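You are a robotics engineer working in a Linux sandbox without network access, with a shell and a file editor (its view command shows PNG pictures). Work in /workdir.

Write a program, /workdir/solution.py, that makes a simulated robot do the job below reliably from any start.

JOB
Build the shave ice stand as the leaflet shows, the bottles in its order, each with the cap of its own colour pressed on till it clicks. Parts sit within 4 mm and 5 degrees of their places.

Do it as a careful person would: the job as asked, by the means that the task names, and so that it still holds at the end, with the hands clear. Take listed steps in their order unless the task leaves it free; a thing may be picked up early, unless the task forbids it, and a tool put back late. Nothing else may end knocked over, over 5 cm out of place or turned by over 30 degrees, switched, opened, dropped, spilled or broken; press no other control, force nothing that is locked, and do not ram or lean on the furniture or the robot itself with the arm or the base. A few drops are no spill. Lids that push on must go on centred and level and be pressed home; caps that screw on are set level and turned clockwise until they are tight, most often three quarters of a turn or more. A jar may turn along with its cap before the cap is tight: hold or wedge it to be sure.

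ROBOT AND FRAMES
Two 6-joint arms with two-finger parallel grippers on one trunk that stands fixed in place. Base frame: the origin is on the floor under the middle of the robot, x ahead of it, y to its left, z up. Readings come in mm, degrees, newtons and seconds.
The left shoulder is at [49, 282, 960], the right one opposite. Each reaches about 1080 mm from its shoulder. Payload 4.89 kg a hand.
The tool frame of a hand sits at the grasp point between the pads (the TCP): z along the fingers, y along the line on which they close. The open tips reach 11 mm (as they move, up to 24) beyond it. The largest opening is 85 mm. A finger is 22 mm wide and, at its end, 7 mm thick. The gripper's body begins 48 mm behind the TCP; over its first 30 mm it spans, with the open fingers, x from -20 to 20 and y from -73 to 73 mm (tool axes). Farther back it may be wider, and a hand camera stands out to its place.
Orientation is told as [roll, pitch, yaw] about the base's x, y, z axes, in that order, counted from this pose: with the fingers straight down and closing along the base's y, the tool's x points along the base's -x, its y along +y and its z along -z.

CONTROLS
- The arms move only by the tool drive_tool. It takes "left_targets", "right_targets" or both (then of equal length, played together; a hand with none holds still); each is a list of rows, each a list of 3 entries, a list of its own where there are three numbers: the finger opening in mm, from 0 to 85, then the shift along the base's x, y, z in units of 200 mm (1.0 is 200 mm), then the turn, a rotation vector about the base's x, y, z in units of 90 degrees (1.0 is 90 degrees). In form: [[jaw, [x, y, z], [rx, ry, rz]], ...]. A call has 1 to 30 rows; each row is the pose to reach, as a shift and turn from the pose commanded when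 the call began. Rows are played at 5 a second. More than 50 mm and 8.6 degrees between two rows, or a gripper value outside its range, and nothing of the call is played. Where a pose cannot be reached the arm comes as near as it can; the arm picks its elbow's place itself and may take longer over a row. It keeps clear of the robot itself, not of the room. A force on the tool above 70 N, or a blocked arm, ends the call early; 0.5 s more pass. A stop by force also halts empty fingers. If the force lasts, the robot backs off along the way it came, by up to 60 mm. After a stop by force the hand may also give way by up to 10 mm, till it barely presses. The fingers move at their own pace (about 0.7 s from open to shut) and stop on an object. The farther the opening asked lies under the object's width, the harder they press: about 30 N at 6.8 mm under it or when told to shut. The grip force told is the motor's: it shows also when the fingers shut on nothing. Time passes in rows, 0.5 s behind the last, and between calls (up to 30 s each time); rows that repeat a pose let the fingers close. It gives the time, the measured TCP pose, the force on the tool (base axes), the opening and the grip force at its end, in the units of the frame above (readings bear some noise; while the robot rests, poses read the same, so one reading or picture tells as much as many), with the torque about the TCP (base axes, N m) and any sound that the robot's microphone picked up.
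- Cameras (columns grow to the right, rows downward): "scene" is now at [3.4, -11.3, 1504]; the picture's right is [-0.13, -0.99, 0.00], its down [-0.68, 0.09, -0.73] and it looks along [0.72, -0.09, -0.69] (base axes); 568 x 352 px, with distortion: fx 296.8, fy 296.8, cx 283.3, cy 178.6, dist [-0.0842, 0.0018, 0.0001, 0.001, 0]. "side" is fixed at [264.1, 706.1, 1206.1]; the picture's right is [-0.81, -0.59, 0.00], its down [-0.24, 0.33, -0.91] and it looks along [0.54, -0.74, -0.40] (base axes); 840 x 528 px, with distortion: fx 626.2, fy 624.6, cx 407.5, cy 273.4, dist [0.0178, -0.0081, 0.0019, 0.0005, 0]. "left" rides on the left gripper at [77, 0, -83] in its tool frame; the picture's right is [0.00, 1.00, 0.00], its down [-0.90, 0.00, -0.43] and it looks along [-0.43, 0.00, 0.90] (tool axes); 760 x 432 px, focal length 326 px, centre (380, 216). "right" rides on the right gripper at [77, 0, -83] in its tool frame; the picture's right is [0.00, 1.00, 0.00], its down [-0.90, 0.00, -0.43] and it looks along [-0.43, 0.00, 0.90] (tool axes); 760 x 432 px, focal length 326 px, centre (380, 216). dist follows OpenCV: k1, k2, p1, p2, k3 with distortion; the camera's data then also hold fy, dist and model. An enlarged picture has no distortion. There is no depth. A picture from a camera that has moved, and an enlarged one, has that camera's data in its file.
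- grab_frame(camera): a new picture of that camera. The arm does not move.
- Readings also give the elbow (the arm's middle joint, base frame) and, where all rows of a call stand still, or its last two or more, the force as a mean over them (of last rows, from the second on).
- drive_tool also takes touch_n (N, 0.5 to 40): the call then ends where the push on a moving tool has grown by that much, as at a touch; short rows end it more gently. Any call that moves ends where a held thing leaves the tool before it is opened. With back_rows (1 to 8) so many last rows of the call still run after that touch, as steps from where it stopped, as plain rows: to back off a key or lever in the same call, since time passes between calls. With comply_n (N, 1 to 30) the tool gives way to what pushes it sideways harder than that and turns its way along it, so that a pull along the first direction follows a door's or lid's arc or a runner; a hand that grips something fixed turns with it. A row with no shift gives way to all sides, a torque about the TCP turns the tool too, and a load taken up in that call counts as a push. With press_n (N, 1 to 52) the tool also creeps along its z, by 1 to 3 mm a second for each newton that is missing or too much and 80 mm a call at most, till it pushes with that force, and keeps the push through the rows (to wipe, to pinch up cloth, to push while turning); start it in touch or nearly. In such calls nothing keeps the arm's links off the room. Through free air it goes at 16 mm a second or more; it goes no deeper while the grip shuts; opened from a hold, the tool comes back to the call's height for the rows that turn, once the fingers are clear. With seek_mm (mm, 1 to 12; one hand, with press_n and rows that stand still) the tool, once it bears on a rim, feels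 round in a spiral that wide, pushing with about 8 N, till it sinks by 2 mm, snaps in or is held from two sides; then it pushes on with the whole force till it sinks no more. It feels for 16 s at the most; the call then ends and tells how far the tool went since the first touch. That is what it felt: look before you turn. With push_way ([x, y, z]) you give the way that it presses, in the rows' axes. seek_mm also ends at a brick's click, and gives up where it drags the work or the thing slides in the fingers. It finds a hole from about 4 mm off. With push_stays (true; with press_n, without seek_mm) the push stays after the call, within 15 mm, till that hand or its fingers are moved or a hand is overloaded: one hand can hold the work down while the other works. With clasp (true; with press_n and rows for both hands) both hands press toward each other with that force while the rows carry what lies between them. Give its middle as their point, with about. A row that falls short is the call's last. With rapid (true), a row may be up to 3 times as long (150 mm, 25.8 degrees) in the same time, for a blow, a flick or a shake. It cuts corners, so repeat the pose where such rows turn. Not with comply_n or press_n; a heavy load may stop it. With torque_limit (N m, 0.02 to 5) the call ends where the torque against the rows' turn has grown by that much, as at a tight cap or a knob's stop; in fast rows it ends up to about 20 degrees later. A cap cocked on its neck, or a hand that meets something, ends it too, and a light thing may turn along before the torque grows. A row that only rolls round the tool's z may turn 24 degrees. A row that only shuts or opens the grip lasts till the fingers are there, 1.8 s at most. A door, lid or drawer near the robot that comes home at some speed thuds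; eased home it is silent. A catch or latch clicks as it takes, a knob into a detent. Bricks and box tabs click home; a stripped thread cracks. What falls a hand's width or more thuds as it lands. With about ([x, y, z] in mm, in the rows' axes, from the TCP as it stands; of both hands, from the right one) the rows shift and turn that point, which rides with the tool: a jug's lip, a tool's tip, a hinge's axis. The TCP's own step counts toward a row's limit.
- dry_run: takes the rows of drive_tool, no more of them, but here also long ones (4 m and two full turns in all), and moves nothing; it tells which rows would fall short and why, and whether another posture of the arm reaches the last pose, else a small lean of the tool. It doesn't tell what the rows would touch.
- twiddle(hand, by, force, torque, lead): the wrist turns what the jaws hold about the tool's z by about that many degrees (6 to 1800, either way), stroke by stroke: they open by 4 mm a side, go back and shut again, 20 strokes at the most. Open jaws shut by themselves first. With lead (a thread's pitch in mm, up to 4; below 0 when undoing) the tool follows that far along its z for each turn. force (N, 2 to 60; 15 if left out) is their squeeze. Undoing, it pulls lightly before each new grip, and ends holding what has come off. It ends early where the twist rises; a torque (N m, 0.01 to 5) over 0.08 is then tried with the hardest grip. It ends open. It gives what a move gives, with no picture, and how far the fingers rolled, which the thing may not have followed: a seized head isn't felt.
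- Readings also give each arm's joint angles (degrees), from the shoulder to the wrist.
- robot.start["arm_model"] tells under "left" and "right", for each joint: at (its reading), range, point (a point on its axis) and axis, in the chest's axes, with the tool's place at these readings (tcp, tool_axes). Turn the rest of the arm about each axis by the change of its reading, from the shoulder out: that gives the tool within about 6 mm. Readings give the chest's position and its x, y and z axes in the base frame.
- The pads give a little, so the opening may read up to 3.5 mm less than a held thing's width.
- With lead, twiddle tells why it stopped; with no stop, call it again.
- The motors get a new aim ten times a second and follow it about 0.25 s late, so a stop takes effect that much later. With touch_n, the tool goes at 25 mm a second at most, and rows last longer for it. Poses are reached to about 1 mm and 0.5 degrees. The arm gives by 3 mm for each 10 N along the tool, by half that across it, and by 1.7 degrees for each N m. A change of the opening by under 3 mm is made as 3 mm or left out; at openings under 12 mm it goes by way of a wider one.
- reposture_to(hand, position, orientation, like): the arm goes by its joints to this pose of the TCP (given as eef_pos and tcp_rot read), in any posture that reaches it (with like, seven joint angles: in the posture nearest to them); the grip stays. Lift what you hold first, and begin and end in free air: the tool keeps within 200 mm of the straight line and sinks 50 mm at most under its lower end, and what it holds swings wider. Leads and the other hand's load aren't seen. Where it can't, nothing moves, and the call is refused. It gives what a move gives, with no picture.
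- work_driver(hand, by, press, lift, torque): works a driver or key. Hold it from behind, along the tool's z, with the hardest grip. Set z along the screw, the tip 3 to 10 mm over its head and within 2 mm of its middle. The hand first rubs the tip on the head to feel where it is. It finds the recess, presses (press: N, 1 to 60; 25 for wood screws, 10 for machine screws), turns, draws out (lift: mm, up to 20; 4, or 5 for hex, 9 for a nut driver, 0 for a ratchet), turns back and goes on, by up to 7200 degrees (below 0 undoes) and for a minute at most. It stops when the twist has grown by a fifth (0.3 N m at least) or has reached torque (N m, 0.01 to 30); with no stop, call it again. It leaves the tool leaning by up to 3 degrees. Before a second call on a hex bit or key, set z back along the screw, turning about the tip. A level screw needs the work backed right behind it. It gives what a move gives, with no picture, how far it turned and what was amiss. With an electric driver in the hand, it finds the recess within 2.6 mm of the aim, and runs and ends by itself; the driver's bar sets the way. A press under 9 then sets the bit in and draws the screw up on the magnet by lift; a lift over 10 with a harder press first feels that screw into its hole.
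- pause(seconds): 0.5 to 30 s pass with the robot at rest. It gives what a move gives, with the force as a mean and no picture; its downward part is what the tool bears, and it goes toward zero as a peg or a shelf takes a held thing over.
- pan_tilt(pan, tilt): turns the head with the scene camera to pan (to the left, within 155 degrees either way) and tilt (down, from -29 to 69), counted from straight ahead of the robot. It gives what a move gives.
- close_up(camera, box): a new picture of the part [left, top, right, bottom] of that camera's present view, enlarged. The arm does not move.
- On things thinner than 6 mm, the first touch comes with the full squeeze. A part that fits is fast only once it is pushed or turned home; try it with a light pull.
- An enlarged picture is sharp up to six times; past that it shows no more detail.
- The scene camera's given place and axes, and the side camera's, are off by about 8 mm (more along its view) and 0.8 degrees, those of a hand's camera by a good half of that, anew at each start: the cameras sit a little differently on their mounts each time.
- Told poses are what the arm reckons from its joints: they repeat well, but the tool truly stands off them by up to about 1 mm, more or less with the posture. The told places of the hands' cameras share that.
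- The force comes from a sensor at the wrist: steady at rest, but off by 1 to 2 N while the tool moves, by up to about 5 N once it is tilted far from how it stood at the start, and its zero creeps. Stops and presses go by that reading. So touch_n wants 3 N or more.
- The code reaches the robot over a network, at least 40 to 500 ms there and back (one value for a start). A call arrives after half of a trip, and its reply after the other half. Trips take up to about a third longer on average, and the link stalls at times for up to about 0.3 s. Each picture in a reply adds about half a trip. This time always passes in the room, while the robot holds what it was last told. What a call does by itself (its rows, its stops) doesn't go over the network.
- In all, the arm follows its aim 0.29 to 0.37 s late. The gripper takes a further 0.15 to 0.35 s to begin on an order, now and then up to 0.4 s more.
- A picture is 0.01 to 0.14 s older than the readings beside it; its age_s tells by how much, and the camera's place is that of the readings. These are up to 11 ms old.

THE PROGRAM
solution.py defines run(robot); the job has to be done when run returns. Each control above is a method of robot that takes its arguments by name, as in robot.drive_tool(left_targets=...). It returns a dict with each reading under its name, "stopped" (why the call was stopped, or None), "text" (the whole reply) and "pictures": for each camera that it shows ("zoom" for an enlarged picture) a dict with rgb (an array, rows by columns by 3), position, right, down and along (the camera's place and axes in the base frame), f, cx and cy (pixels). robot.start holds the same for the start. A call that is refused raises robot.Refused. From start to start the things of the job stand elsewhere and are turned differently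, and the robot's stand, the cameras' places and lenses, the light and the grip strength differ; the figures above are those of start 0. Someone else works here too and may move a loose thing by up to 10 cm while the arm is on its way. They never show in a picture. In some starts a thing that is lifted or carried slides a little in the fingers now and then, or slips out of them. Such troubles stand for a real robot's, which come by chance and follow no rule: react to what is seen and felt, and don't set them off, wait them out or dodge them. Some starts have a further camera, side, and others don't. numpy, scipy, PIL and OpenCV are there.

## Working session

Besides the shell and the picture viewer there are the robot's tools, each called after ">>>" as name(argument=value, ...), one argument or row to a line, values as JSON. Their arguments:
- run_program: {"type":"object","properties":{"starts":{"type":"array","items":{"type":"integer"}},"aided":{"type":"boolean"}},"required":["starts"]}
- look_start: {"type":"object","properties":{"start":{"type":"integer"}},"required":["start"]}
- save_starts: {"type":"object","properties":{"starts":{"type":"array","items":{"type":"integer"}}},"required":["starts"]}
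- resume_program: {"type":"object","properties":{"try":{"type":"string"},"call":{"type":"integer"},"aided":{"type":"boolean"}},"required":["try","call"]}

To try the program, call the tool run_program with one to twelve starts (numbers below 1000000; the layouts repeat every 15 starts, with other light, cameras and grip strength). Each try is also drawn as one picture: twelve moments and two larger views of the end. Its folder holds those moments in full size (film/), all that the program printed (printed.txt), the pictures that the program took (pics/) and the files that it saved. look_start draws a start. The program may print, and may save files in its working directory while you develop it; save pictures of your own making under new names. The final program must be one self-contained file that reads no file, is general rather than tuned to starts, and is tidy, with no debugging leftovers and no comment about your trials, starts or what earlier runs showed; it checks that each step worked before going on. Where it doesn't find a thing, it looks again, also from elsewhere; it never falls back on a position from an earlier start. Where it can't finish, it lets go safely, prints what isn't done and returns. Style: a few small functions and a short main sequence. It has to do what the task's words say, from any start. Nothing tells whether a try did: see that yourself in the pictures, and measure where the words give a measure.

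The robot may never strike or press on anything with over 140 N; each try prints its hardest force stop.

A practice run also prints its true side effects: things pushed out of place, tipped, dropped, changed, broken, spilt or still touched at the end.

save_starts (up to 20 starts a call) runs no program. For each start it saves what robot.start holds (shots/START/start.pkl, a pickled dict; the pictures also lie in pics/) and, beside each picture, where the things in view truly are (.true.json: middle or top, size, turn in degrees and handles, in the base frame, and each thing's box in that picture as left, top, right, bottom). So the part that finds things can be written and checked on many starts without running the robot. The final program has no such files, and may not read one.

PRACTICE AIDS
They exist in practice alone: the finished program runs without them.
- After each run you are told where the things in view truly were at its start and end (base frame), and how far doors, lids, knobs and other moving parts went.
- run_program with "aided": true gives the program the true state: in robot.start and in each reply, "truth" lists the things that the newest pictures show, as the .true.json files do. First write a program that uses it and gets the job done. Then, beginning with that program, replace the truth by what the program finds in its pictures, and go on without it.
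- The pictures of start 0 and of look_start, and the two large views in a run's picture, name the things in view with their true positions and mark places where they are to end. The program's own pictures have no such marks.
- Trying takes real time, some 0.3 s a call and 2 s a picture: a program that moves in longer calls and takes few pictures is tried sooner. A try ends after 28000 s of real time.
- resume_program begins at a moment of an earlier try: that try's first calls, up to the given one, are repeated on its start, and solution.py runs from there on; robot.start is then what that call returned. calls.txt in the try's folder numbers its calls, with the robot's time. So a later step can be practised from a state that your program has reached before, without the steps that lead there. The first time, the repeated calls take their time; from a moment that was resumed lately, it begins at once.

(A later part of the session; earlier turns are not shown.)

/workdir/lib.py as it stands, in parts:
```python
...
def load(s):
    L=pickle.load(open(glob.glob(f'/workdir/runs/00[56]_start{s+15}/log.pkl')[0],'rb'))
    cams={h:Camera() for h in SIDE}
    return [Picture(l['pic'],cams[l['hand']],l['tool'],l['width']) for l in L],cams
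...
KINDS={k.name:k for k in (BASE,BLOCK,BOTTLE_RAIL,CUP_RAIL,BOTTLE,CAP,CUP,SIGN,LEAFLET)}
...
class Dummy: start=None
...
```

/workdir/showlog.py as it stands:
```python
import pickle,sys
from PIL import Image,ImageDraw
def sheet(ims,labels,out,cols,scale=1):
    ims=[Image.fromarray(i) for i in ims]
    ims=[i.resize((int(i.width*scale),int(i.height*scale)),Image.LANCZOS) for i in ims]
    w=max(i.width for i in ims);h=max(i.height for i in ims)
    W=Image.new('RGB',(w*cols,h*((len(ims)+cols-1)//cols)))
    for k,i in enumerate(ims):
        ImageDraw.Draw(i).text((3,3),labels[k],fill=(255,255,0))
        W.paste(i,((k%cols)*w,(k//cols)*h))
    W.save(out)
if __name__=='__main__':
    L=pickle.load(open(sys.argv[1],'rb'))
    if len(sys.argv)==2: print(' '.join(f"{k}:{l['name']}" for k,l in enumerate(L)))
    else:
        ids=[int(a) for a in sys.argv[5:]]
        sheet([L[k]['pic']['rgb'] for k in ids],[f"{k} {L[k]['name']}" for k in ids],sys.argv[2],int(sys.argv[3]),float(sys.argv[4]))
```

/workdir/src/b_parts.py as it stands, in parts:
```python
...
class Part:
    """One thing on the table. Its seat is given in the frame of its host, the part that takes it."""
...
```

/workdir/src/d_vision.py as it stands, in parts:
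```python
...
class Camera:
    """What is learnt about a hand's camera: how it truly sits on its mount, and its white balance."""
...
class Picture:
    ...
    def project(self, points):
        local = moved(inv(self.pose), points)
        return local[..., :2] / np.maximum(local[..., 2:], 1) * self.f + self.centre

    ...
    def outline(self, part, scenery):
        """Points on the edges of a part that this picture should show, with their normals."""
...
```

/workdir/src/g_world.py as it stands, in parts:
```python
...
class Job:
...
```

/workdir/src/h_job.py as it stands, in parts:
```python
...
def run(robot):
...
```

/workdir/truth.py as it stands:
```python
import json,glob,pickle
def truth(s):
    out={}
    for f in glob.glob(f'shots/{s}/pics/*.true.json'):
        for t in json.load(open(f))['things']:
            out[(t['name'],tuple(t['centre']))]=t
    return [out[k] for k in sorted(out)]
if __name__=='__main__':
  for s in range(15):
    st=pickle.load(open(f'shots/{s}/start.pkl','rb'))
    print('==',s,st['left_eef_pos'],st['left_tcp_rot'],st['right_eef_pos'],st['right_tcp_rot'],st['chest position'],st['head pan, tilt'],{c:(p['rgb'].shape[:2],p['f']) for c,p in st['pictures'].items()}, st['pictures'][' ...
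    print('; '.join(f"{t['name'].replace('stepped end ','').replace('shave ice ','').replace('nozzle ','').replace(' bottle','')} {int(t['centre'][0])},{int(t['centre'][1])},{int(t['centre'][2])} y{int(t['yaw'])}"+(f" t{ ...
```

>>> run_program(
  starts=[0,3,4,9],
)

```text
start 0: the program ran to its end; ended at 1338 s after 457 calls; force stops 0; side effects: none; picture: runs/008_start0/film.png
truly, at the start (base frame, mm): stand base middle [865.0, -100.0, 752.0], turned -90.0 degrees; five-hole rail middle [675.0, 109.0, 745.0], turned -87.0 degrees; three-hole rail middle [680.0, -300.0, 745.0], turned -91.0 degrees; surfboard sign middle [902.0, -405.0, 833.0], turned -53.0 degrees; stepped end block middle [626.0, -214.0, 769.0], turned 0.0 degrees; stepped end block middle [767.0, -365.0, 769.0], turned -160.0 degrees; cherry bottle middle [1084.0, 167.0, 795.0], turned 2.0 degrees; mango bottle middle [919.0, 155.0, 795.0], turned -41.0 degrees; lemon bottle middle [1039.0, 249.0, 795.0], turned 147.0 degrees; lime bottle middle [776.0, 327.0, 795.0], turned -98.0 degrees; coconut bottle middle [969.0, 377.0, 795.0], turned -73.0 degrees; shave ice cup middle [738.0, -557.0, 770.0], turned 23.0 degrees; shave ice cup middle [891.0, -550.0, 770.0], turned 109.0 degrees; shave ice cup middle [1124.0, -377.0, 770.0], turned -76.0 degrees; nozzle cap middle [841.0, 194.0, 750.0], turned 178.0 degrees; nozzle cap middle [759.0, 150.0, 750.0], turned 93.0 degrees
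truly, at the end (base frame, mm): stand base middle [865.0, -101.0, 752.0], turned -90.0 degrees; five-hole rail middle [888.0, -101.0, 807.0], turned -90.0 degrees; three-hole rail middle [812.0, -101.0, 782.0], turned 90.0 degrees; surfboard sign middle [939.0, -100.0, 850.0], turned 89.0 degrees; stepped end block middle [850.0, -261.0, 786.0], turned -90.0 degrees; stepped end block middle [850.0, 59.0, 786.0], turned -90.0 degrees; cherry bottle middle [887.0, 13.0, 812.0], turned -40.0 degrees; mango bottle middle [887.0, -45.0, 812.0], turned -50.0 degrees; lemon bottle middle [888.0, -102.0, 812.0], turned 113.0 degrees; lime bottle middle [887.0, -159.0, 812.0], turned -110.0 degrees; coconut bottle middle [889.0, -215.0, 812.0], turned -115.0 degrees; shave ice cup middle [812.0, -10.0, 787.0], turned 40.0 degrees; shave ice cup middle [812.0, -190.0, 787.0], turned 117.0 degrees; shave ice cup middle [812.0, -102.0, 787.0], turned -87.0 degrees; nozzle cap middle [887.0, 13.0, 876.0], turned 99.0 degrees; nozzle cap middle [887.0, -45.0, 877.0], turned 168.0 degrees
orange cap: it has slid too far in the fingers
brown sign: things are not where they were
brown sign: things are not where they were
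brown sign: things are not where they were
brown sign: things are not where they were
brown sign: things are not where they were
The stand is built.

start 3: the program ran to its end; ended at 780 s after 269 calls; force stops 0; side effects: none; picture: runs/008_start3/film.png
truly, at the start (base frame, mm): stand base middle [901.0, -50.0, 752.0], turned -91.0 degrees; five-hole rail middle [669.0, 150.0, 745.0], turned -94.0 degrees; three-hole rail middle [662.0, -225.0, 745.0], turned -88.0 degrees; surfboard sign middle [915.0, -324.0, 833.0], turned -95.0 degrees; stepped end block middle [802.0, -268.0, 769.0], turned -93.0 degrees; stepped end block middle [786.0, -363.0, 769.0], turned 82.0 degrees; cherry bottle middle [816.0, 317.0, 795.0], turned 177.0 degrees; mango bottle middle [1053.0, 290.0, 795.0], turned 53.0 degrees; lemon bottle middle [788.0, 245.0, 795.0], turned -179.0 degrees; lime bottle middle [855.0, 215.0, 795.0], turned -136.0 degrees; coconut bottle middle [949.0, 203.0, 795.0], turned -26.0 degrees; shave ice cup middle [747.0, -467.0, 770.0], turned 148.0 degrees; shave ice cup middle [941.0, -511.0, 770.0], turned -162.0 degrees; shave ice cup middle [1057.0, -403.0, 770.0], turned -163.0 degrees; nozzle cap middle [1107.0, 195.0, 750.0], turned -96.0 degrees; nozzle cap middle [960.0, 355.0, 750.0], turned -147.0 degrees
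truly, at the end (base frame, mm): stand base middle [900.0, -52.0, 752.0], turned -91.0 degrees; five-hole rail middle [921.0, -53.0, 807.0], turned -91.0 degrees; three-hole rail middle [847.0, -52.0, 782.0], turned -91.0 degrees; surfboard sign middle [915.0, -324.0, 833.0], turned -95.0 degrees; stepped end block middle [888.0, 108.0, 786.0], turned -91.0 degrees; stepped end block middle [881.0, -212.0, 786.0], turned -91.0 degrees; cherry bottle middle [923.0, 61.0, 812.0], turned 174.0 degrees; mango bottle middle [924.0, 3.0, 812.0], turned 12.0 degrees; lemon bottle middle [922.0, -54.0, 812.0], turned 138.0 degrees; lime bottle middle [921.0, -111.0, 812.0], turned -140.0 degrees; coconut bottle middle [918.0, -168.0, 812.0], turned -50.0 degrees; shave ice cup middle [747.0, -467.0, 770.0], turned 148.0 degrees; shave ice cup middle [941.0, -511.0, 770.0], turned -162.0 degrees; shave ice cup middle [1057.0, -403.0, 770.0], turned -163.0 degrees; nozzle cap middle [1107.0, 195.0, 750.0], turned -96.0 degrees; nozzle cap middle [924.0, 3.0, 876.0], turned 179.0 degrees
Not done: red cap, pink cup, pink cup, pink cup, brown sign

start 4: the program ran to its end; ended at 967 s after 348 calls; force stops 0; side effects: none; picture: runs/008_start4/film.png
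truly, at the start (base frame, mm): stand base middle [881.0, -92.0, 752.0], turned -93.0 degrees; five-hole rail middle [691.0, 95.0, 745.0], turned -88.0 degrees; three-hole rail middle [698.0, -294.0, 745.0], turned -89.0 degrees; surfboard sign middle [957.0, -374.0, 833.0], turned -92.0 degrees; stepped end block middle [822.0, -320.0, 769.0], turned -98.0 degrees; stepped end block middle [712.0, -560.0, 769.0], turned -13.0 degrees; cherry bottle middle [819.0, 206.0, 795.0], turned -173.0 degrees; mango bottle middle [960.0, 380.0, 795.0], turned 106.0 degrees; lemon bottle middle [750.0, 337.0, 795.0], turned -88.0 degrees; lime bottle middle [838.0, 275.0, 795.0], turned -87.0 degrees; coconut bottle middle [923.0, 187.0, 795.0], turned -162.0 degrees; shave ice cup middle [1093.0, -470.0, 770.0], turned 161.0 degrees; shave ice cup middle [820.0, -435.0, 770.0], turned -92.0 degrees; shave ice cup middle [880.0, -628.0, 770.0], turned -59.0 degrees; nozzle cap middle [771.0, 280.0, 750.0], turned 111.0 degrees; nozzle cap middle [689.0, 364.0, 750.0], turned -6.0 degrees
truly, at the end (base frame, mm): stand base middle [880.0, -95.0, 752.0], turned -93.0 degrees; five-hole rail middle [902.0, -97.0, 807.0], turned -93.0 degrees; three-hole rail middle [827.0, -93.0, 782.0], turned 87.0 degrees; surfboard sign middle [954.0, -98.0, 850.0], turned -93.0 degrees; stepped end block middle [857.0, -254.0, 786.0], turned -93.0 degrees; stepped end block middle [872.0, 65.0, 786.0], turned -93.0 degrees; cherry bottle middle [896.0, -211.0, 812.0], turned 157.0 degrees; mango bottle middle [899.0, -153.0, 812.0], turned 80.0 degrees; lemon bottle middle [903.0, -97.0, 812.0], turned -120.0 degrees; lime bottle middle [904.0, -41.0, 812.0], turned -128.0 degrees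; coconut bottle middle [908.0, 17.0, 812.0], turned 162.0 degrees; shave ice cup middle [823.0, -183.0, 787.0], turned 152.0 degrees; shave ice cup middle [832.0, -3.0, 787.0], turned -70.0 degrees; shave ice cup middle [827.0, -92.0, 787.0], turned -21.0 degrees; nozzle cap middle [896.0, -211.0, 876.0], turned 151.0 degrees; nozzle cap middle [899.0, -153.0, 876.0], turned 145.0 degrees
yellow cap: it slipped out of the fingers
The stand is built.

start 9: the program ran to its end; ended at 1995 s after 666 calls; force stops 0; side effects: none; picture: runs/008_start9/film.png
truly, at the start (base frame, mm): stand base middle [862.0, -88.0, 752.0], turned 88.0 degrees; five-hole rail middle [663.0, 152.0, 745.0], turned 91.0 degrees; three-hole rail middle [698.0, -244.0, 745.0], turned -97.0 degrees; surfboard sign middle [966.0, -386.0, 833.0], turned -81.0 degrees; stepped end block middle [869.0, -598.0, 769.0], turned 42.0 degrees; stepped end block middle [830.0, -408.0, 769.0], turned 84.0 degrees; cherry bottle middle [907.0, 397.0, 795.0], turned 52.0 degrees; mango bottle middle [818.0, 245.0, 795.0], turned -160.0 degrees; lemon bottle middle [796.0, 404.0, 795.0], turned 123.0 degrees; lime bottle middle [926.0, 214.0, 795.0], turned -73.0 degrees; coconut bottle middle [817.0, 162.0, 795.0], turned 178.0 degrees; shave ice cup middle [1116.0, -366.0, 770.0], turned 87.0 degrees; shave ice cup middle [691.0, -605.0, 770.0], turned -94.0 degrees; shave ice cup middle [1050.0, -497.0, 770.0], turned -170.0 degrees; nozzle cap middle [1089.0, 209.0, 750.0], turned -11.0 degrees; nozzle cap middle [741.0, 151.0, 750.0], turned 169.0 degrees
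truly, at the end (base frame, mm): stand base middle [856.0, -93.0, 752.0], turned 88.0 degrees; five-hole rail middle [834.0, -93.0, 807.0], turned 89.0 degrees; three-hole rail middle [908.0, -96.0, 782.0], turned -92.0 degrees; surfboard sign middle [788.0, 56.0, 797.0], turned 88.0 degrees; stepped end block middle [875.0, 66.0, 786.0], turned 88.0 degrees; stepped end block middle [866.0, -254.0, 786.0], turned 88.0 degrees; cherry bottle middle [832.0, -207.0, 812.0], turned 13.0 degrees; mango bottle middle [832.0, -150.0, 812.0], turned 153.0 degrees; lemon bottle middle [834.0, -94.0, 812.0], turned 96.0 degrees; lime bottle middle [836.0, -37.0, 812.0], turned -114.0 degrees; coconut bottle middle [837.0, 20.0, 812.0], turned -156.0 degrees; shave ice cup middle [911.0, -6.0, 787.0], turned 131.0 degrees; shave ice cup middle [905.0, -186.0, 787.0], turned 90.0 degrees; shave ice cup middle [907.0, -95.0, 787.0], turned -152.0 degrees; nozzle cap middle [832.0, -207.0, 876.0], turned -180.0 degrees; nozzle cap middle [832.0, -150.0, 876.0], turned -176.0 degrees
brown sign: things are not where they were
brown sign: it doesn't go in
brown sign: it doesn't go in
brown sign: it doesn't go in
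Not done: brown sign
```

```bash
cd /workdir; grep -E 'votes|cameras|search (teal|printed)' runs/008_start*/notes.txt | cut -c1-200; for s in 0 3 4 9; do tail -n 3 runs/008_start$s/notes.txt | grep 't=' | tail -1 | cut -c1-40; done; grep -v -E '^   |  check|  search' runs/008_start4/notes.txt | awk '/^==/{printf "\n"} {printf "%s | ", $0}' | sed 's/  */ /g' | cut -c1-330
```

```text
runs/008_start0/notes.txt:cameras [array([-1.6, -6.5,  5.4, -0.8,  0.3, -0.3]), array([-1.6,  0.9, 13.1, -0. ,  0.4, -0.3])]
runs/008_start0/notes.txt:  search teal base 0.88 (array([ 866., -100.,  750.]), array([ 0., -0.,  1.])) False
runs/008_start0/notes.txt:  search printed leaflet 0.67 (array([1131.,  -97.,  836.]), array([0.5, 0. , 0.9])) False
runs/008_start0/notes.txt:votes [[44, 3, 0, 0, 0], [0, 52, 0, 0, 0], [0, 0, 48, 0, 0], [0, 0, 0, 31, 0], [0, 0, 0, 0, 26]]
runs/008_start3/notes.txt:cameras [array([ 1.1, -2.4,  7.1,  0.1, -0.2, -0. ]), array([ 1.1,  2.1, -0.4,  0.2,  0.8, -0.2])]
runs/008_start3/notes.txt:  search teal base 0.78 (array([903., -50., 750.]), array([0., 0., 1.])) False
runs/008_start3/notes.txt:  search printed leaflet 0.63 (array([1176.,  -61.,  836.]), array([0.5, 0. , 0.9])) False
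runs/008_start3/notes.txt:votes [[29, 4, 0, 0, 0], [0, 43, 0, 0, 0], [0, 0, 42, 0, 0], [0, 0, 0, 32, 0], [0, 0, 0, 0, 30]]
runs/008_start4/notes.txt:cameras [array([-1.8,  2.3,  2.8,  0.4, -0.3, -0.3]), array([-1.5, -0.8,  8.8,  0.1,  0.3,  0.1])]
runs/008_start4/notes.txt:  search teal base 0.78 (array([883., -91., 750.]), array([-0.,  0.,  1.])) False
runs/008_start4/notes.txt:  search printed leaflet 0.63 (array([1161.,  -68.,  836.]), array([ 0.5, -0. ,  0.9])) False
runs/008_start4/notes.txt:votes [[44, 2, 0, 0, 0], [0, 60, 0, 0, 0], [0, 0, 56, 0, 0], [0, 0, 0, 51, 0], [0, 0, 0, 0, 41]]
runs/008_start9/notes.txt:cameras [array([ 0.5,  0.5, -2.4,  0.2,  0.4,  0.1]), array([-4.9, -2.6, -5.4,  0.8,  0.7,  0.3])]
runs/008_start9/notes.txt:  search teal base 0.83 (array([863., -89., 750.]), array([0., 0., 1.])) False
runs/008_start9/notes.txt:  search printed leaflet 0.69 (array([1172.,  -93.,  836.]), array([ 0.5, -0.1,  0.9])) False
runs/008_start9/notes.txt:votes [[45, 8, 0, 0, 0], [0, 73, 0, 0, 0], [0, 0, 79, 0, 0], [0, 0, 0, 65, 0], [0, 0, 0, 0, 56]]
   457 t=1338/1682 l [ 400.5  559.8 1099
   269 t=780/1119 l [ 400.3  559.8 1099.
   348 t=967/1307 l [ 399.8  559.  1100.
   666 t=1995/2725 r [ 399.6 -559.5 1100
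cameras [array([-1.8, 2.3, 2.8, 0.4, -0.3, -0.3]), array([-1.5, -0.8, 8.8, 0.1, 0.3, 0.1])] | votes [[44, 2, 0, 0, 0], [0, 60, 0, 0, 0], [0, 0, 56, 0, 0], [0, 0, 0, 51, 0], [0, 0, 0, 0, 41]] | 
== white end block right 18 0.0 seat 20.0 20.0 | confirm 0.92 [ 1.8 -0.6 -0. -0. 0. 1.3] | in hand 0 0.94 [-0. -1.3 1.2 -0.5 0.5 -0. ] | host 0.79 17 [-4.9 -2.1 0. 0. 0. 0. ] | short by [ 0.6 -0.2 3.9] | felt [ 2.1 -3.5 -1.9] | in hand 0 0.97 [-0.9 0.1 -0.5 -0. 0.5 0.3] | host 0.82 16 [-1.4 -2.5 0. 0. 0. 0. ] | after 0.94 [ 0.5 
== white end block right 18 0.0 seat 0.0 0.0 | confirm 0.91 [-0.8 -0.9 -0. 0. 0. -0.2] | in hand 0 0.95 [-0.7 -1.2 1.7 -0.7 0. 0.1] | host 0.74 20 [ 1.7 -0.3 0. 0. 0. -0. ] | short by [ 0.5 -0.8 1.5] | after 0.93 [ 0.4 -0.6 -1.7] [ 0.6 0.4 -0.2] | 
== brown three-hole rail right 54 0.2 seat 0.0 0.0 | confirm 0.75 [-0.9 2.1 -0. 0. 0. 0. ] | in hand 1 0.71 [-5.2 -1.3 4.7 -0. 0.5 0.1] | host 0.52 13 [-0.6 -0.2 0. 0. 0. -0.1] | short by [-0.1 0.4 10.2] | felt [ 0.8 1.4 -3.8] | in hand 0 0.8 [ 0.2 -0.2 -0.6 -0.1 0.6 0.1] | host 0.5 15 [-0.4 -0.4 0. 0. 0. 0. ] | after 0.77 [ 0.3
== tan five-hole rail right 54 0.2 seat 10.0 10.0 | confirm 0.88 [ 0.8 -1.2 -0. -0. -0. 0.1] | in hand 0 0.98 [-1.3 -2.1 2. 0.2 0.1 0.1] | host 0.74 11 [0.7 0.1 0. 0. 0. 0.1] | short by [ 0.1 0.1 -0.8] | after 0.96 [-0.4 -0.1 -1.6] [ 0. 0.3 -0. ] | 
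== yellow bottle left 38 0.0 seat 20.0 20.0 | confirm 0.91 [ 1.3 0.3 0. -0. 0. 0. ] | in hand 0 0.87 [ 0.8 0.7 -0.5 -0.2 0.4 0.1] | host 0.98 34 [-0.1 -0.6 0. 0. 0. -0.1] | short by [0.2 0.1 0.8] | after 0.67 [-0.8 0.5 1.8] [-0.3 -0. -0. ] | 
== red bottle right 38 0.0 seat 20.0 20.0 | confirm 0.85 [ 0.1 -1.5 -0. 0. -0. 0. ] | in hand 0 0.86 [-1.2 -1. 1.5 -0.4 -0.7 0.1] | host 0.95 29 [-0.2 -0.8 0. 0. 0. 0. ] | short by [-0.2 -0.2 -0.3] | after 0.86 [ 0.1 0.3 -1.1] [ 0.7 -0.1 -0. ] | 
== green bottle left 38 0.0 seat 20.0 20.0 | confirm 0.88 [1.2 0.3 0. 0. 0. 0. ] | in hand 0 0.88 [ 0.4 0. -0.1 0.6 0.1 -0.2] | host 0.95 33 [ 0.3 0.3 0. 0. 0. -0. ] | short by [-0.4 -0.3 0.9] | after 0.77 [-1.1 -0.3 1.7] [-0.2 0.1 0. ] | 
== blue bottle left 38 0.0 seat 20.0 20.0 | confirm 0.9 [ 1.2 -0.3 0. 0. 0. 0. ] | in hand 0 0.89 [-0.5 0.4 -0.4 0.3 -0.2 -0.1] | host 0.92 27 [0. 0.3 0. 0. 0. 0. ] | short by [0.3 0.2 1.3] | after 0.88 [0.2 0.5 2.1] [-0.4 -0.1 0. ] | 
== orange bottle left 19 0.8 seat 30.0 30.0 | confirm 0.9 [ 1.1 -0.1 0. -0. 0. 0. ] | in hand 0 0.91 [ 0.1 0.5 -0.7 0.3 0.3 -0.2] | host 0.79 12 [-0.1 0.7 0. 0. 0. -0.1] | short by [-0.3 -0.2 1. ] | after 0.92 [0.5 0.1 0.6] [ 0. 0.3 -0. ] | 
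== orange cap left 26 0.0 seat 44.0 70.0 | confirm 0.86 [ 0.6 -0.1 -0. -0.2 0.2 -0.7] | in hand 0 0.95 [-0.6 0.4 1. 0.1 -2.7 -0.2] | host 0.59 29 [-0.7 0.3 0. 0. 0. 0. ] | short by [-0.3 0.3 2.1] | after 0.69 [ 0.2 -0.1 1. ] [-1. -2.5 -0. ] clicked | 
== red cap left 26 0.0 seat 54.0 60.0 | confirm 0.88 [-0.9 1. -0. 0. -0.5 -1.1] | in hand 0 0.97 [-1. 0.7 0.2 -0. -2.4 0. ] | host 0.62 27 [ 0.8 -0.3 0. 0. 0. -0. ] | short by [-0.1 -0.3 1.8] | after 0.72 [ 0.4 -0.3 0.9] [-0.5 -0.5 0. ] clicked | 
== green cap left 26 0.0 stop 6.0 6.0 | confirm 0.87 [ 0.2 0.7 -0. -0.2 -0.1 0.4] | in hand 0 0.88 [-0.2 1.2 0.4 0.1 0.9 -0.2] | short by [0.1 0.4 0.4] | confirm 0.32 [-0.6 1. -0. -0. 0.7 1.5] | rival 0.78 | 
== green cap left 26 0.0 seat 54.0 60.0 | confirm 0.91 [-0.6 1.5 -0. 0. -0.1 -0.3] | in hand 0 0.91 [-0.2 1.1 0.6 -0.1 -2. 0.1] | host 0.54 28 [-0.4 -0.3 0. 0. 0. 0.1] | short by [ 0.1 -0. 2.1] | after 0.83 [ 0.2 -0.2 0.8] [-0.8 -1. -0. ] clicked | 
== blue cap left 26 0.0 seat 54.0 60.0 | confirm 0.9 [-1.1 0.3 -0. 0.3 -0.4 -1.1] | in hand 0 0.83 [-0.3 0.3 0.6 0. -2.3 -0.1] | host 0.61 31 [ 0.1 -0.4 0. 0. 0. -0. ] | short by [-0.1 -0.3 1.5] | after 0.85 [ 0.5 -0.2 0.7] [0.5 1.2 0. ] clicked | 
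== yellow cap left 26 0.0 seat 54.0 60.0 | confirm 0.82 [-0.5 0.3 0. -0. 0.2 0.4] | !! it slipped out of the fingers | 
== yellow cap left 26 0.3 seat 20.0 20.0 | confirm 0.92 [ 0.8 -0.1 0. -0. -0. -0. ] | in hand 0 0.88 [-0.1 0.8 0. -0.1 0.8 0. ] | host 0.71 44 [ 1.1 -0.3 0. 0. 0. -0.1] | short by [ 0.2 -0.1 1.6] | after 0.88 [ 0. -0.5 1.2] [-0.1 -0.1 0. ] clicked | 
== pink cup right 57.5 0.0 seat 10.0 10.0 | confirm 0.71 [ 0.4 -1.7 -0. 0. 0. -0. ] | in hand 0 0.8 [ 0.1 -1.2 2.3 -0.1 0.9 0. ] | host 0.72 32 [-0.2 -0.9 0. 0. 0. -0.1] | short by [ 0.5 0.1 -1.3] | after 0.76 [-0.2 0.1 -0.2] [ 0.7 -0.6 -0. ] | 
== pink cup right 57.5 0.0 seat 10.0 10.0 | confirm 0.71 [ 0.7 -3.8 -0. 0. 0. -0. ] | in hand 0 0.8 [-0.6 -1.3 2.6 -0.3 0.5 0.1] | host 0.66 47 [ 0.5 -0.2 0. 0. 0. 0. ] | short by [ 0.5 0.2 -1.4] | after 0.78 [-0.1 0.2 -0.6] [ 0.7 -0.9 -0. ] | 
== pink cup right 57.5 0.0 seat 40.0 40.0 | confirm 0.59 [ 3.1 -0.6 -0. -0. 0. 0. ] | in hand 0 0.83 [-0.1 -1.3 3.2 -0.2 0.2 0.2] | host 0.79 36 [ 0.7 -0.4 0. 0. 0. 0.1] | short by [ 0.3 -0.5 -1.2] | after 0.79 [ 0.1 -0.7 -0.9] [ 0.6 0.4 -0. ] | 
== brown sign right 11.8 2.0 seat 50.0 50.0 | confirm 0.75 [ 2.5 -1.2 -0. 0. -0. 0.6] | in hand 0 0.83 [-0.1 -1.6 -0.2 -0.2 0.1 -0.1] | host 0.0 0 [ 0.3 -0.8 0. 0. 0. -0. ] | short by [-0.3 -0.1 6.1] | felt [-1. -0.3 0.2] | in hand 0 0.74 [ 1.2 -0. -1.4 -0.1 1.1 0. ] | host 0.0 1 [-0.1 0.2 0. 0. 0. -0. ] | after 0.52 [ 0.5 -0.4 
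```

```bash
cd /workdir && cat > brief.sh <<'E'
#!/bin/bash
# brief.sh run [pattern from]
awk "/${2:-.}/{f=1} f" runs/$1/notes.txt | grep -v -E '^   [0-9]|^  check|^votes|^cameras' | sed 's/^   pic /#/' | awk '/^==/{printf "\n"} /^  search/&&!g{next} /^==/{g=1} {printf "%s | ", $0}' | sed -E 's/ +/ /g; s/-?0\.( |\])/0\1/g; s/array//g; s/\[ /[/g; s/ \]/]/g' | cut -c1-${3:-600}; echo
E
chmod +x brief.sh; ./brief.sh 008_start0 '== orange cap' 420; ./brief.sh 008_start9 '== brown sign' 900 | grep sign;  ./brief.sh 008_start3 '== yellow cap|== red cap' 400| tail -3
```

```text
== orange cap left 26 0.3 seat 33.0 80.0 | confirm 0.86 [0 -2.1 0 -0.1 -0.2 -0.5] | #167 | in hand 0 0.97 [0 -1. -0.2 0.1 0.9 -0.7] | host 0.39 24 [1.4 0 0 0 0 0.1] | #173 | !! it has slid too far in the fingers | search orange cap 0.72 (([760., 151., 748.]), ([0.3, 0.9, -0.4])) False | #182 | #184 | #186 | #188 | #190 | #194 | #196 | #198 | #200 | #202 | 
== orange cap left 26 0.3 seat 34.0 80.0 | confirm 0.83 [0 -2.1 0 0 0 -0.1] | #205 | in hand 0 0.95 [0.5 -1. 0.6 0.1 -0.5 -0.5] | host 0.39 24 [1.7 -0.8 0 0 0 0.2] | #211 | short by [0.3 0.3 0.7] | after 0.84 [0.2 -0.2 0.5] [-0.2 -2.5 0] | #219 | 
== red cap left 26 0.0 seat 44.0 70.0 | confirm 0.77 [-2.8 0.6 0 0.2 -0.1 -0.5] | #221 | in hand 0 0.92 [2.2 -0.6 2.2 0.1 1.6 0.3] | host 0.85 36 [-0.5 -1.7 0 0 0 -0.2] | #227 | short by [-0.5 0.3 5.2] | felt [-1.6 0.1 4.8] | after 0.87 [-0.2 0.3 0.6] [0.5 -1. 0] clicked | #234 | 
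== blue cap left 26 0.3 stop 15.0 6.0 | confirm 0.87 [-0.4 -0.9 0 -0.1 0 -0.2] | #236 | in hand 0 0.89 [-0.3 -1. 0.9 0 -0.2 -0.1] | #241 | short by [0.2 -0.6 -1.] | confirm 0.88 [-2.3 -2.8 0 1. -1.5 4.1] | #246 | 
== blue cap right 26 0.3 seat 54.0 60.0 | confirm 0.92 [0.5 -2.4 0 -0.1 0.2 -0.4] | #249 | in hand 0 0.91 [-0.7 -1.1 -0.6 0.1 0 -0.1] | host 0.62 24 [0.9 0.6 0 0 0 0.2] | #255 | short by [-0.3 0.2 0.4] | after 0.9 [0.4 -0.4 -0.6] [-0.1 -0.1 0] clicked | #262 | 
== orange cap right 26 0.0 seat 13.0 10.0 | short by [-0.2 0.4 1.2] | 
== yellow cap left 26 0.0 seat 44.0 70.0 | confirm 0.9 [1.9 2.4 0 -0.5 -0.4 1.4] | #269 | in hand 0 0.97 [-0.3 -0.6 0.7 0.1 0.1 -0.3] | host 0.86 27 [0.9 -0.2 0 0 0 0.2] | #275 | short by [-0.6 0.5 -0.8] | after 0.91 [0.3 -0.4 -1.4] [-0.1 1.1 0] clicked | #282 | 
== pink cup right 57.5 0.0 seat 0.0 0.0 | confirm 0.87 [0.4 -2.7 0 0 0 0] | #286 | in hand 0 0.81 [-0.7 -1.6 1.8 -0.7 0 0] | host 0.63 37 [-1.2 0 0 0 0 -0.4] | #291 | short by [0.2 0.2 -1.3] | after 0.85 [-0.5 0.2 -0.1] [0.4 -0.3 0] | #297 | 
== pink cup right 57.5 0.0 seat 1.0 0.0 | confirm 0.82 [0 -1.5 0 0 0 0] | #299 | in hand 0 0.8 [0 -2.3 0.6 -0.1 0.5 0] | host 0.72 46 [0.4 -0.5 0 0 0 -0.1] | #304 | short by [0.2 0 -2.3] | after 0.85 [-0.7 0.3 -0.2] [0.4 -0.3 0] | #310 | 
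== brown sign right 7.4 0.0 stop 0.0 0.0 | confirm 0.34 [0.3 0.2 0 0 0 0] | rival 0.31 | #312 | !! things are not where they were | search brown sign 0.72 (([901., -406., 833.]), ([-0., -0., 1.])) False | #315 | #317 | #319 | #321 | #323 | #327 | #329 | #331 | #333 | #335 | 
== brown sign right 7.4 0.0 stop 0.0 0.0 | confirm 0.23 [0.1 0.3 0 0 0 0] | rival 0.65 | #338 | !! things are not where they were | 
== brown sign right 7.4 0.0 stop 0.0 0.0 | confirm 0.22 [0.4 -0.4 0 0 0 -0.2] | rival 0.34 | #340 | !! things are not where they were | search brown sign 0.73 (([901., -406., 833.]), ([-0., -0., 1.])) False | #343 | #345 | #347 | #349 | #351 | #355 | #357 | #359 | #361 | #363 | 
== brown sign right 7.4 0.0 stop 0.0 0.0 | confirm 0.31 [0.6 0.2 0 0 0 -0.1] | rival 0.55 | #366 | !! things are not where they were | search brown sign 0.71 (([901., -406., 833.]), ([-0., -0., 1.])) False | #369 | #371 | #373 | #375 | #377 | #381 | #383 | #385 | #387 | #389 | 
== brown sign right 7.4 0.0 stop 0.0 0.0 | confirm 0.37 [-0.4 1.1 0 0 0 -0.1] | rival 0.76 | #392 | !! things are not where they were | 
== brown sign right 7.4 0.0 stop 0.0 0.0 | confirm 0.52 [0.4 -0.4 0 0 0 -0.1] | rival 0.0 | #394 | in hand 0 0.78 [5. -2.2 -0.2 0.1 3.1 -0.1] | #399 | short by [0.6 -0.5 1.8] | confirm 0.67 [6.5 3.4 0 0 0 0.1] | #404 | 
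== pink cup right 57.5 0.5 seat 49.0 50.0 | confirm 0.61 [4. -0.9 0 -0.1 0 0] | #406 | in hand 0 0.78 [-3.7 -1.7 -1.6 0 -2.5 0] | host 0.82 37 [1.4 -2. 0 0 0 0.2] | #412 | short by [0.5 -0.4 -0.4] | after 0.79 [-0.6 -0.9 -1.6] [0.9 0.1 0] | #418 | 
== brown sign right 7.4 0.0 seat 40.0 40.0 | confirm 0.86 [-0.5 0 0 0 0 0.6] | #420 | in hand 0 0.94 [1.1 -1. 1.8 -0.9 -0.6 -0.6] | host 0.0 4 [0.6 1.9 0 0 0 0] | #426 | short by [-0.3 0.1 5.4] | felt [0.4 -1.4 -0.9] | in hand 0 0.81 [0.6 -0.4 0.7 -0.2 -0.3 -0.4] | host 0.0 3 [0 -0.3 0 0 0 0] | #430 | after 0.53 [0.7 0 -0.5] [-0.7 0.4 -0.4] | #433 | #436 | #438 | #440 | #442 | #444 | #448 | #450 | #452 | #454 | #456 

== brown sign right 11.8 2.0 stop 40.0 40.0 | confirm 0.98 [2.2 -1.3 0 0 0 0] | #315 | in hand 0 0.98 [-1.1 -1.4 1.1 -0.4 -0.9 -0.1] | #320 | short by [0.1 -0.2 -0.5] | confirm 0.98 [-0.2 1.6 0 0 0 0.1] | #325 | 
== brown sign right 7.4 0.0 seat 0.0 0.0 | confirm 0.32 [1.2 -0.7 0 0 0 -0.1] | rival 0.31 | #355 | !! things are not where they were | search brown sign 0.75 (([725., -412., 833.]), ([0., -0., 1.])) False | #358 | #360 | #362 | #364 | #366 | #370 | #372 | #374 | #376 | #378 | 
== brown sign right 7.4 0.0 seat 0.0 0.0 | confirm 0.56 [0.3 -1.4 0 0 0 0.6] | #381 | in hand 8 0.68 [7.3 -1.3 -10.8 -0.3 4.7 -0.1] | host 0.66 5 [-1.2 -0.3 0 0 0 -0.1] | #386 | short by [0 0.9 16.1] | felt [0.5 0.1 15.2] | in hand 0 0.79 [5. 0.2 1.9 0 1.4 0.1] | host 0.72 6 [0.2 -0.2 0 0 0 0] | #390 | in hand 0 0.88 [0 -0.4 0.7 0 -0.4 0] | host 0.83 6 [0 -0.1 0 0 0 0] | #392 | short by [-0.3 0.2 12.] | felt [1.4 0.6 11.4] | in hand 0 0.74 [-0.4 -0.8 -3.2 0.2 1.8 -0.2] | host 0.69 8 [0.1 0 0 0 0 0] | #396 | in hand 0 0.73 [-3. 0.2 -2.4 -0.1 -0.1 0.1] | host 0.67 9 [0.1 -0.3 0 0 0 0] | #398 | short by [-0.3 0.2 15.6] | felt [-1.6 3.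 14.4] | in hand 8 0.68 [5.5 1.3 -1.3 -0.4 -1.6 0.2] | host 0.82 6 [0 0.3 0 0 0 0] | #402 | !! it doesn't go in | search brown sign 0.73 (([733., -410., 833.]), ([0., -0., 1.])) False | #411 | #413 | #415 | #417 | #419 | #423 | #425 | #427 | #429 | #431 | 
== brown sign right 7.4 0.0 seat 0.0 0.0 | confirm 0.48 [0.5 -1.8 0 0 0 0.4] | rival 0.17 | #434 | in hand 8 0.7 [-37. -6.5 -5.6 1.2 -9.5 0.2] | host 0.38 6 [-1. -0.4 0 0 0 -0.2] | #439 | short by [-0.1 -0.4 12.] | felt [-0.8 -0.2 11.1] | in hand 0 0.77 [8.1 -0.3 0.5 0.1 5.4 -0.1] | host 0.61 8 [-0.1 0.3 0 0 0 -0.1] | #443 | in hand 8 0.65 [6.6 -0.3 -1. 0.2 4.9 -0.1] | host 0.67 8 [0 -0.1 0 0 0 0] | #445 | short by [0.2 0.5 13.9] | felt [-0.6 0.7 13.2] | in hand 8 0.69 [-0.7 0.6 0.3 -0.3 -0.6 0.3] | host 0.53 8 [0.2 -0.3 0 0 0 0.1] | #449 | in hand 8 0.62 [3.1 0.3 0.5 -0.1 1.5 0.2] | host 0.56 9 [0.4 -0.1 0 0 0 0] | #451 | short by [0.1 -0.4 12.8] | felt [-0.6 -1.5 12.] | in hand 8 0.63 [2.2 0.3 0.4 -0.2 1. 0.3] | host 0.64 7 [-0.1 0.1 0 0 0 0] | #455 | !! it doesn't go in | search brown sign 0.73 (([734., -411., 833.]), ([0., -0., 1.])) False | #465 | #467 | #469 | #471 | #473 | #477 | 
== brown sign right 7.4 0.0 seat 0.0 0.0 | confirm 0.69 [-0.5 -0.9 0 0 0 1.1] | #488 | in hand 5 0.73 [-36.2 -6.9 -6.1 1.3 -8.4 0] | host 0.43 7 [-1.3 -0.2 0 0 0 -0.2] | #493 | short by [0.6 0 13.2] | felt [-0.2 0 12.2] | in hand 0 0.77 [9. -0.1 -0.5 0.2 6.6 -0.2] | host 0.65 8 [-0.1 -0.2 0 0 0 -0.1] | #497 | in hand 8 0.63 [-34.2 -0.2 -9.8 0.1 -10 -0.2] | host 0.6 9 [0.2 0.1 0 0 0 0] | #499 | short by [-0.1 -0.7 17.3] | felt [-0.1 -1.3 16.] | in hand 8 0.66 [7.9 -0.2 1.7 0.2 4.4 0] | host 0.78 7 [0.3 0.1 0 0 0 0] | #503 | in hand 8 0.69 [3.6 0.6 -1.4 -0.4 -3.6 0.3] | host 0.66 8 [0 -0.1 0 0 0 0] | #505 | short by [0.2 -0.2 18.2] | felt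 [-0.7 0 17.3] | in hand 0 0.77 [5.6 0.4 1. 0 3.4 0.1] | host 0.76 8 [0.3 0.1 0 0 0 0] | #509 | !! it doesn't go in | search brown sign 0.76 (([742., -407., 833.]), ([0., -0., 1.])) False | #519 | #521 | #523 | #525 | #527 | #531 | #533 | #535 | #537 | #53
== brown sign right 7.4 0.0 seat 0.0 0.0 | confirm 0.53 [0.3 -1.8 0 0 0 0.3] | rival 0.18 | #542 | in hand 8 0.66 [2. -0.8 -3. -0.2 3.4 0.1] | host 0.42 6 [-1.3 -0.3 0 0 0 -0.2] | #547 | short by [0.6 0.8 9.8] | felt [3.3 2.1 8.6] | in hand 8 0.65 [-0.1 -1.3 -11.2 0.2 0.7 0.1] | host 0.53 5 [0.2 -0.2 0 0 0 0] | #551 | in hand 8 0.68 [-62.2 0.3 -13. -0.1 -17.7 -0.2] | host 0.48 5 [0.4 0 0 0 0 0] | #553 | short by [0.7 -0.1 26.4] | felt [0 -0.6 24.4] | in hand 0 0.82 [3.3 -0.2 0.7 0 2.2 0.2] | host 0.75 7 [-0.2 0.4 0 0 0 0] | #557 | in hand 0 0.79 [5.1 0 0.7 -0.1 3.5 0] | host 0.81 8 [-0.1 -0.3 0 0 0 0] | #559 | short by [0.1 0 -2.9] | after 0.0 [-0.8 0.3 -0.5] [2.3 -0.9 1.1] | #565 | search brown sign 0.0 None False | #568 | #570 | #572 | #574 | #576 | #580 | #582 | #584 | #586 | #588 | search brown sign 0.0 None False | #568 | #570 | #572 | #574 | #576 | #580 | #582 | #584 | #586 | #588 
== yellow cap left 26 0.0 seat 54.0 60.0 | confirm 0.9 [1.4 -0.6 0 0 -0.1 -0.3] | #194 | in hand 0 0.97 [-0.9 -0.4 0.4 -0.1 -1.6 0.1] | host 0.64 30 [0 -0.3 0 0 0 0.1] | #200 | short by [-0.5 -0.4 1.2] | after 0.88 [0.3 -0.2 0.2] [-0.3 -0.1 0] clicked | #207 | 
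== orange cap left 26 0.3 seat 45.0 70.0 | confirm 0.81 [4.7 0.7 0 -0.4 -0.1 0.9] | #209 | in hand 0 0.95 [-1. -0.3 -1.6 0 1.2 0.1] | host 0.8 28 [-0.5 1.4 0 0 0 -0.1] | #215 | short by [-0.1 0.1 -2.2] | after 0.84 [0.2 0.1 -0.4] [-0.1 -0.3 0] clicked | #222 | #225 | #227 | #229 | #231 | #233 | #237 | #239 | #241 | #243 | #245 | #248 | #250 | #252 | #254 | #256 | #260 | #262 | #264 | #266 | #268 |
```

```bash
cd /workdir && cat >> lib.py <<'E'
import json,os
from PIL import Image
def shot(run,n):
    """picture n of a run with the world as the program saw it"""
    d=f'/workdir/runs/{run}';L=pickle.load(open(f'{d}/look{n:03d}.pkl','rb'));parts=[];cam=Camera(L['mount'],L['gains'])
    if os.path.exists(f'{d}/world{n:03d}.pkl'):
        W,cam.pose,cam.gains=pickle.load(open(f'{d}/world{n:03d}.pkl','rb'));parts=[Part(KINDS[k],c,T) for k,c,T,_ in W]
    f=f"{d}/pics/{n-OFFSET[0]:03d}_{L['hand']}.png"
    pic=Picture({**L['pic'],'rgb':np.array(Image.open(f).convert('RGB'))},cam,L['tool'],L['width']);pic.held=L['held']
    return pic,parts
OFFSET=[0]
def state(run,n):
    job=Job(Dummy());S=pickle.load(open(f'/workdir/runs/{run}/state{n:03d}.pkl','rb'))
    for t,(t.pose,host,t.seat,t.done) in zip(job.things,S['things']): t.host=None if host is None else job.things[host]
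    job.ground=S['ground'];return job
E
cat > see.py <<'E'
from lib import *
# see.py cols scale run:n ...
ims=[];lab=[]
for a in sys.argv[3:]:
    if ':' in a: run,a=a.split(':')
    raw=a.endswith('r');pic,parts=shot(run,int(a.rstrip('r')));im=np.uint8(pic.rgb).copy()
    for part in [] if raw else parts:
        for q in pic.project(pic.outline(part,parts)[0]):cv2.circle(im,tuple(np.int32(q*16)),12,(255,0,255) if part.colour not in('pink','red') else (0,255,0),-1,cv2.LINE_AA,4)
    ims.append(im);lab.append(f'{run[4:]} {a}')
sheet(ims,lab,'v/a.png',int(sys.argv[1]),float(sys.argv[2]))
E
export OMP_NUM_THREADS=1 OPENBLAS_NUM_THREADS=1; python see.py 2 .85 008_start0:312 426 008_start9:386 439 008_start0:173 008_start9:584r; awk '/== orange cap left 26 0.3 seat 34/,/== red cap/' runs/008_start0/notes.txt | cut -c1-170; awk '/== orange cap right/,/== yellow cap/' runs/008_start0/notes.txt | cut -c1-170;grep -B1 -A1 'felt' runs/008_start4/notes.txt | grep '^   [0-9]' | grep '12, ' | cut -c1-400
```

```text
== orange cap left 26 0.3 seat 34.0 80.0
   203 t=580/826 r [ 400.4 -560.  1099.6] F[ 0.6  0.2 -0.1] w85.2/85 g0   
   204 t=585/830 l [764.4 180.7 859. ] F[-1.5  0.9  2.4] w38.4/38 g0   
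confirm 0.83 [ 0.  -2.1  0.  -0.  -0.  -0.1]
   pic 205
   206 t=591/834 l [759.6 151.2 768.5] F[-0.9  0.1  2.1] w38.4/38 g0 [6]  
   207 t=593/837 l [759.7 151.3 768.7] F[-1.3  0.5  2.1] w26.0/18 g29   
   208 t=595/839 l [758.5 150.1 796.6] F[-1.3  0.8  1.9] w26.0/18 g30   
   209 t=599/845 l [876.6  75.4 896. ] F[-2.4 -1.4  1. ] w26.0/18 g29   
   210 t=604/851 l [867.  -45.2 894.1] F[-5.  -2.8  1.5] w26.0/18 g29   
in hand 0 0.95 [ 0.5 -1.   0.6  0.1 -0.5 -0.5]
host 0.39 24 [ 1.7 -0.8  0.   0.   0.   0.2]
   pic 211
   212 t=606/855 l [868.  -45.5 885.2] F[-4.3 -3.1  1.1] w26.0/18 g30   
   213 t=609/861 l [868.2 -46.4 869.9] F[-4.9 -2.3  2. ] w26.0/18 g29 [5]  
   214 t=611/865 l [868.5 -45.4 869.4] F[-4.5 -2.6  2.6] w26.0/18 g29 [5] stopped in row 3 (left hand): TOUCH 
short by [0.3 0.3 0.7]
   215 t=614/874 l [869.  -46.2 868.8] F[-6.7 -3.3  8.5] w25.6/18 g29 [30, [0, 0, -1]] stopped in row 13 (left hand): the arm was blocked (forearm on something outside) t
   216 t=616/878 l [870.5 -47.  873.1] F[-5.3 -2.5  0.7] w25.6/18 g29 [45, [0, 0, -1]] stopped in row 4 (left hand): the arm was blocked (forearm on something outside) th
   217 t=617/881 l [871.3 -47.  871.5] F[-5.4 -2.9  1.3] w37.6/38 g0   the left forearm leant on something, up to 36 N | hardest press of base, trunk or arm so far: 79 N 
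   218 t=620/884 l [810.7 -47.3 942.7] F[-5.2 -3.   1.6] w37.6/38 g0   the left forearm leant on something, up to 7 N | hardest press of base, trunk or arm so far: 79 N |
after 0.84 [ 0.2 -0.2  0.5] [-0.2 -2.5  0. ] 
   pic 219
== red cap left 26 0.0 seat 44.0 70.0
== orange cap right 26 0.0 seat 13.0 10.0
   263 t=770/1120 r [893.7 -42.5 938.2] F[ 0.6 -0.5  0.4] w12.7/13 g0   hardest press of base, trunk or arm so far: 79 N | stops so far: 2
   264 t=772/1122 r [895.1 -42.9 903.5] F[ 0.5 -0.3  0.6] w12.7/13 g0   hardest press of base, trunk or arm so far: 79 N | stops so far: 2
   265 t=774/1126 r [894.1 -42.4 899.9] F[0.8 0.1 2. ] w12.7/13 g0 [5] stopped in row 4 (right hand): TOUCH hardest press of base, trunk or arm so far: 79 N | stops so fa
short by [-0.2  0.4  1.2]
   266 t=777/1129 r [887.5 -47.2 992.9] F[0.6 0.2 0.6] w12.7/13 g0   hardest press of base, trunk or arm so far: 79 N | stops so far: 2
== yellow cap left 26 0.0 seat 44.0 70.0
   36 t=124/285 r [886.1  64.5 797.4] F[ 0.3  0.3 -0.6] w18.0/10 g31 [12, [0, 0, -1], 4] stopped in row 14 (right hand): it sank and bears again, or is held from two sides the right tool went since the first touch: [0.7, -3.3, -3.3]
   63 t=187/357 r [826.8 -96.3 801.7] F[ 0.  -0.4  1.3] w54.0/46 g39 [12, [0, 0, -1], 4] stopped in row 14 (right hand): it sank and bears again, or is held from two sides the right tool went since the first touch: [0.7, 0.8, -13.7]
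   320 t=890/1228 r [943.4 -97.5 890.3] F[ 1.2 -1.4 -1.3] w12.0/4 g25 [12, [0, 0, -1], 4] stopped in row 14 (right hand): it sank and bears again, or is held from two sides the right tool went since the first touch: [-0.6, 0.2, -5.9]Traceback (most recent call last):
  File "/workdir/see.py", line 6, in <module>
    raw=a.endswith('r');pic,parts=shot(run,int(a.rstrip('r')));im=np.uint8(pic.rgb).copy()
                                  ~~~~^^^^^^^^^^^^^^^^^^^^^^^^
  File "/workdir/lib.py", line 49, in shot
    pic=Picture({**L['pic'],'rgb':np.array(Image.open(f).convert('RGB'))},cam,L['tool'],L['width']);pic.held=L['held']
                                           ~~~~~~~~~~^^^
    fp = builtins.open(filename, "rb")
FileNotFoundError: [Errno 2] No such file or directory: '/workdir/runs/008_start0/pics/312_right.png'
```

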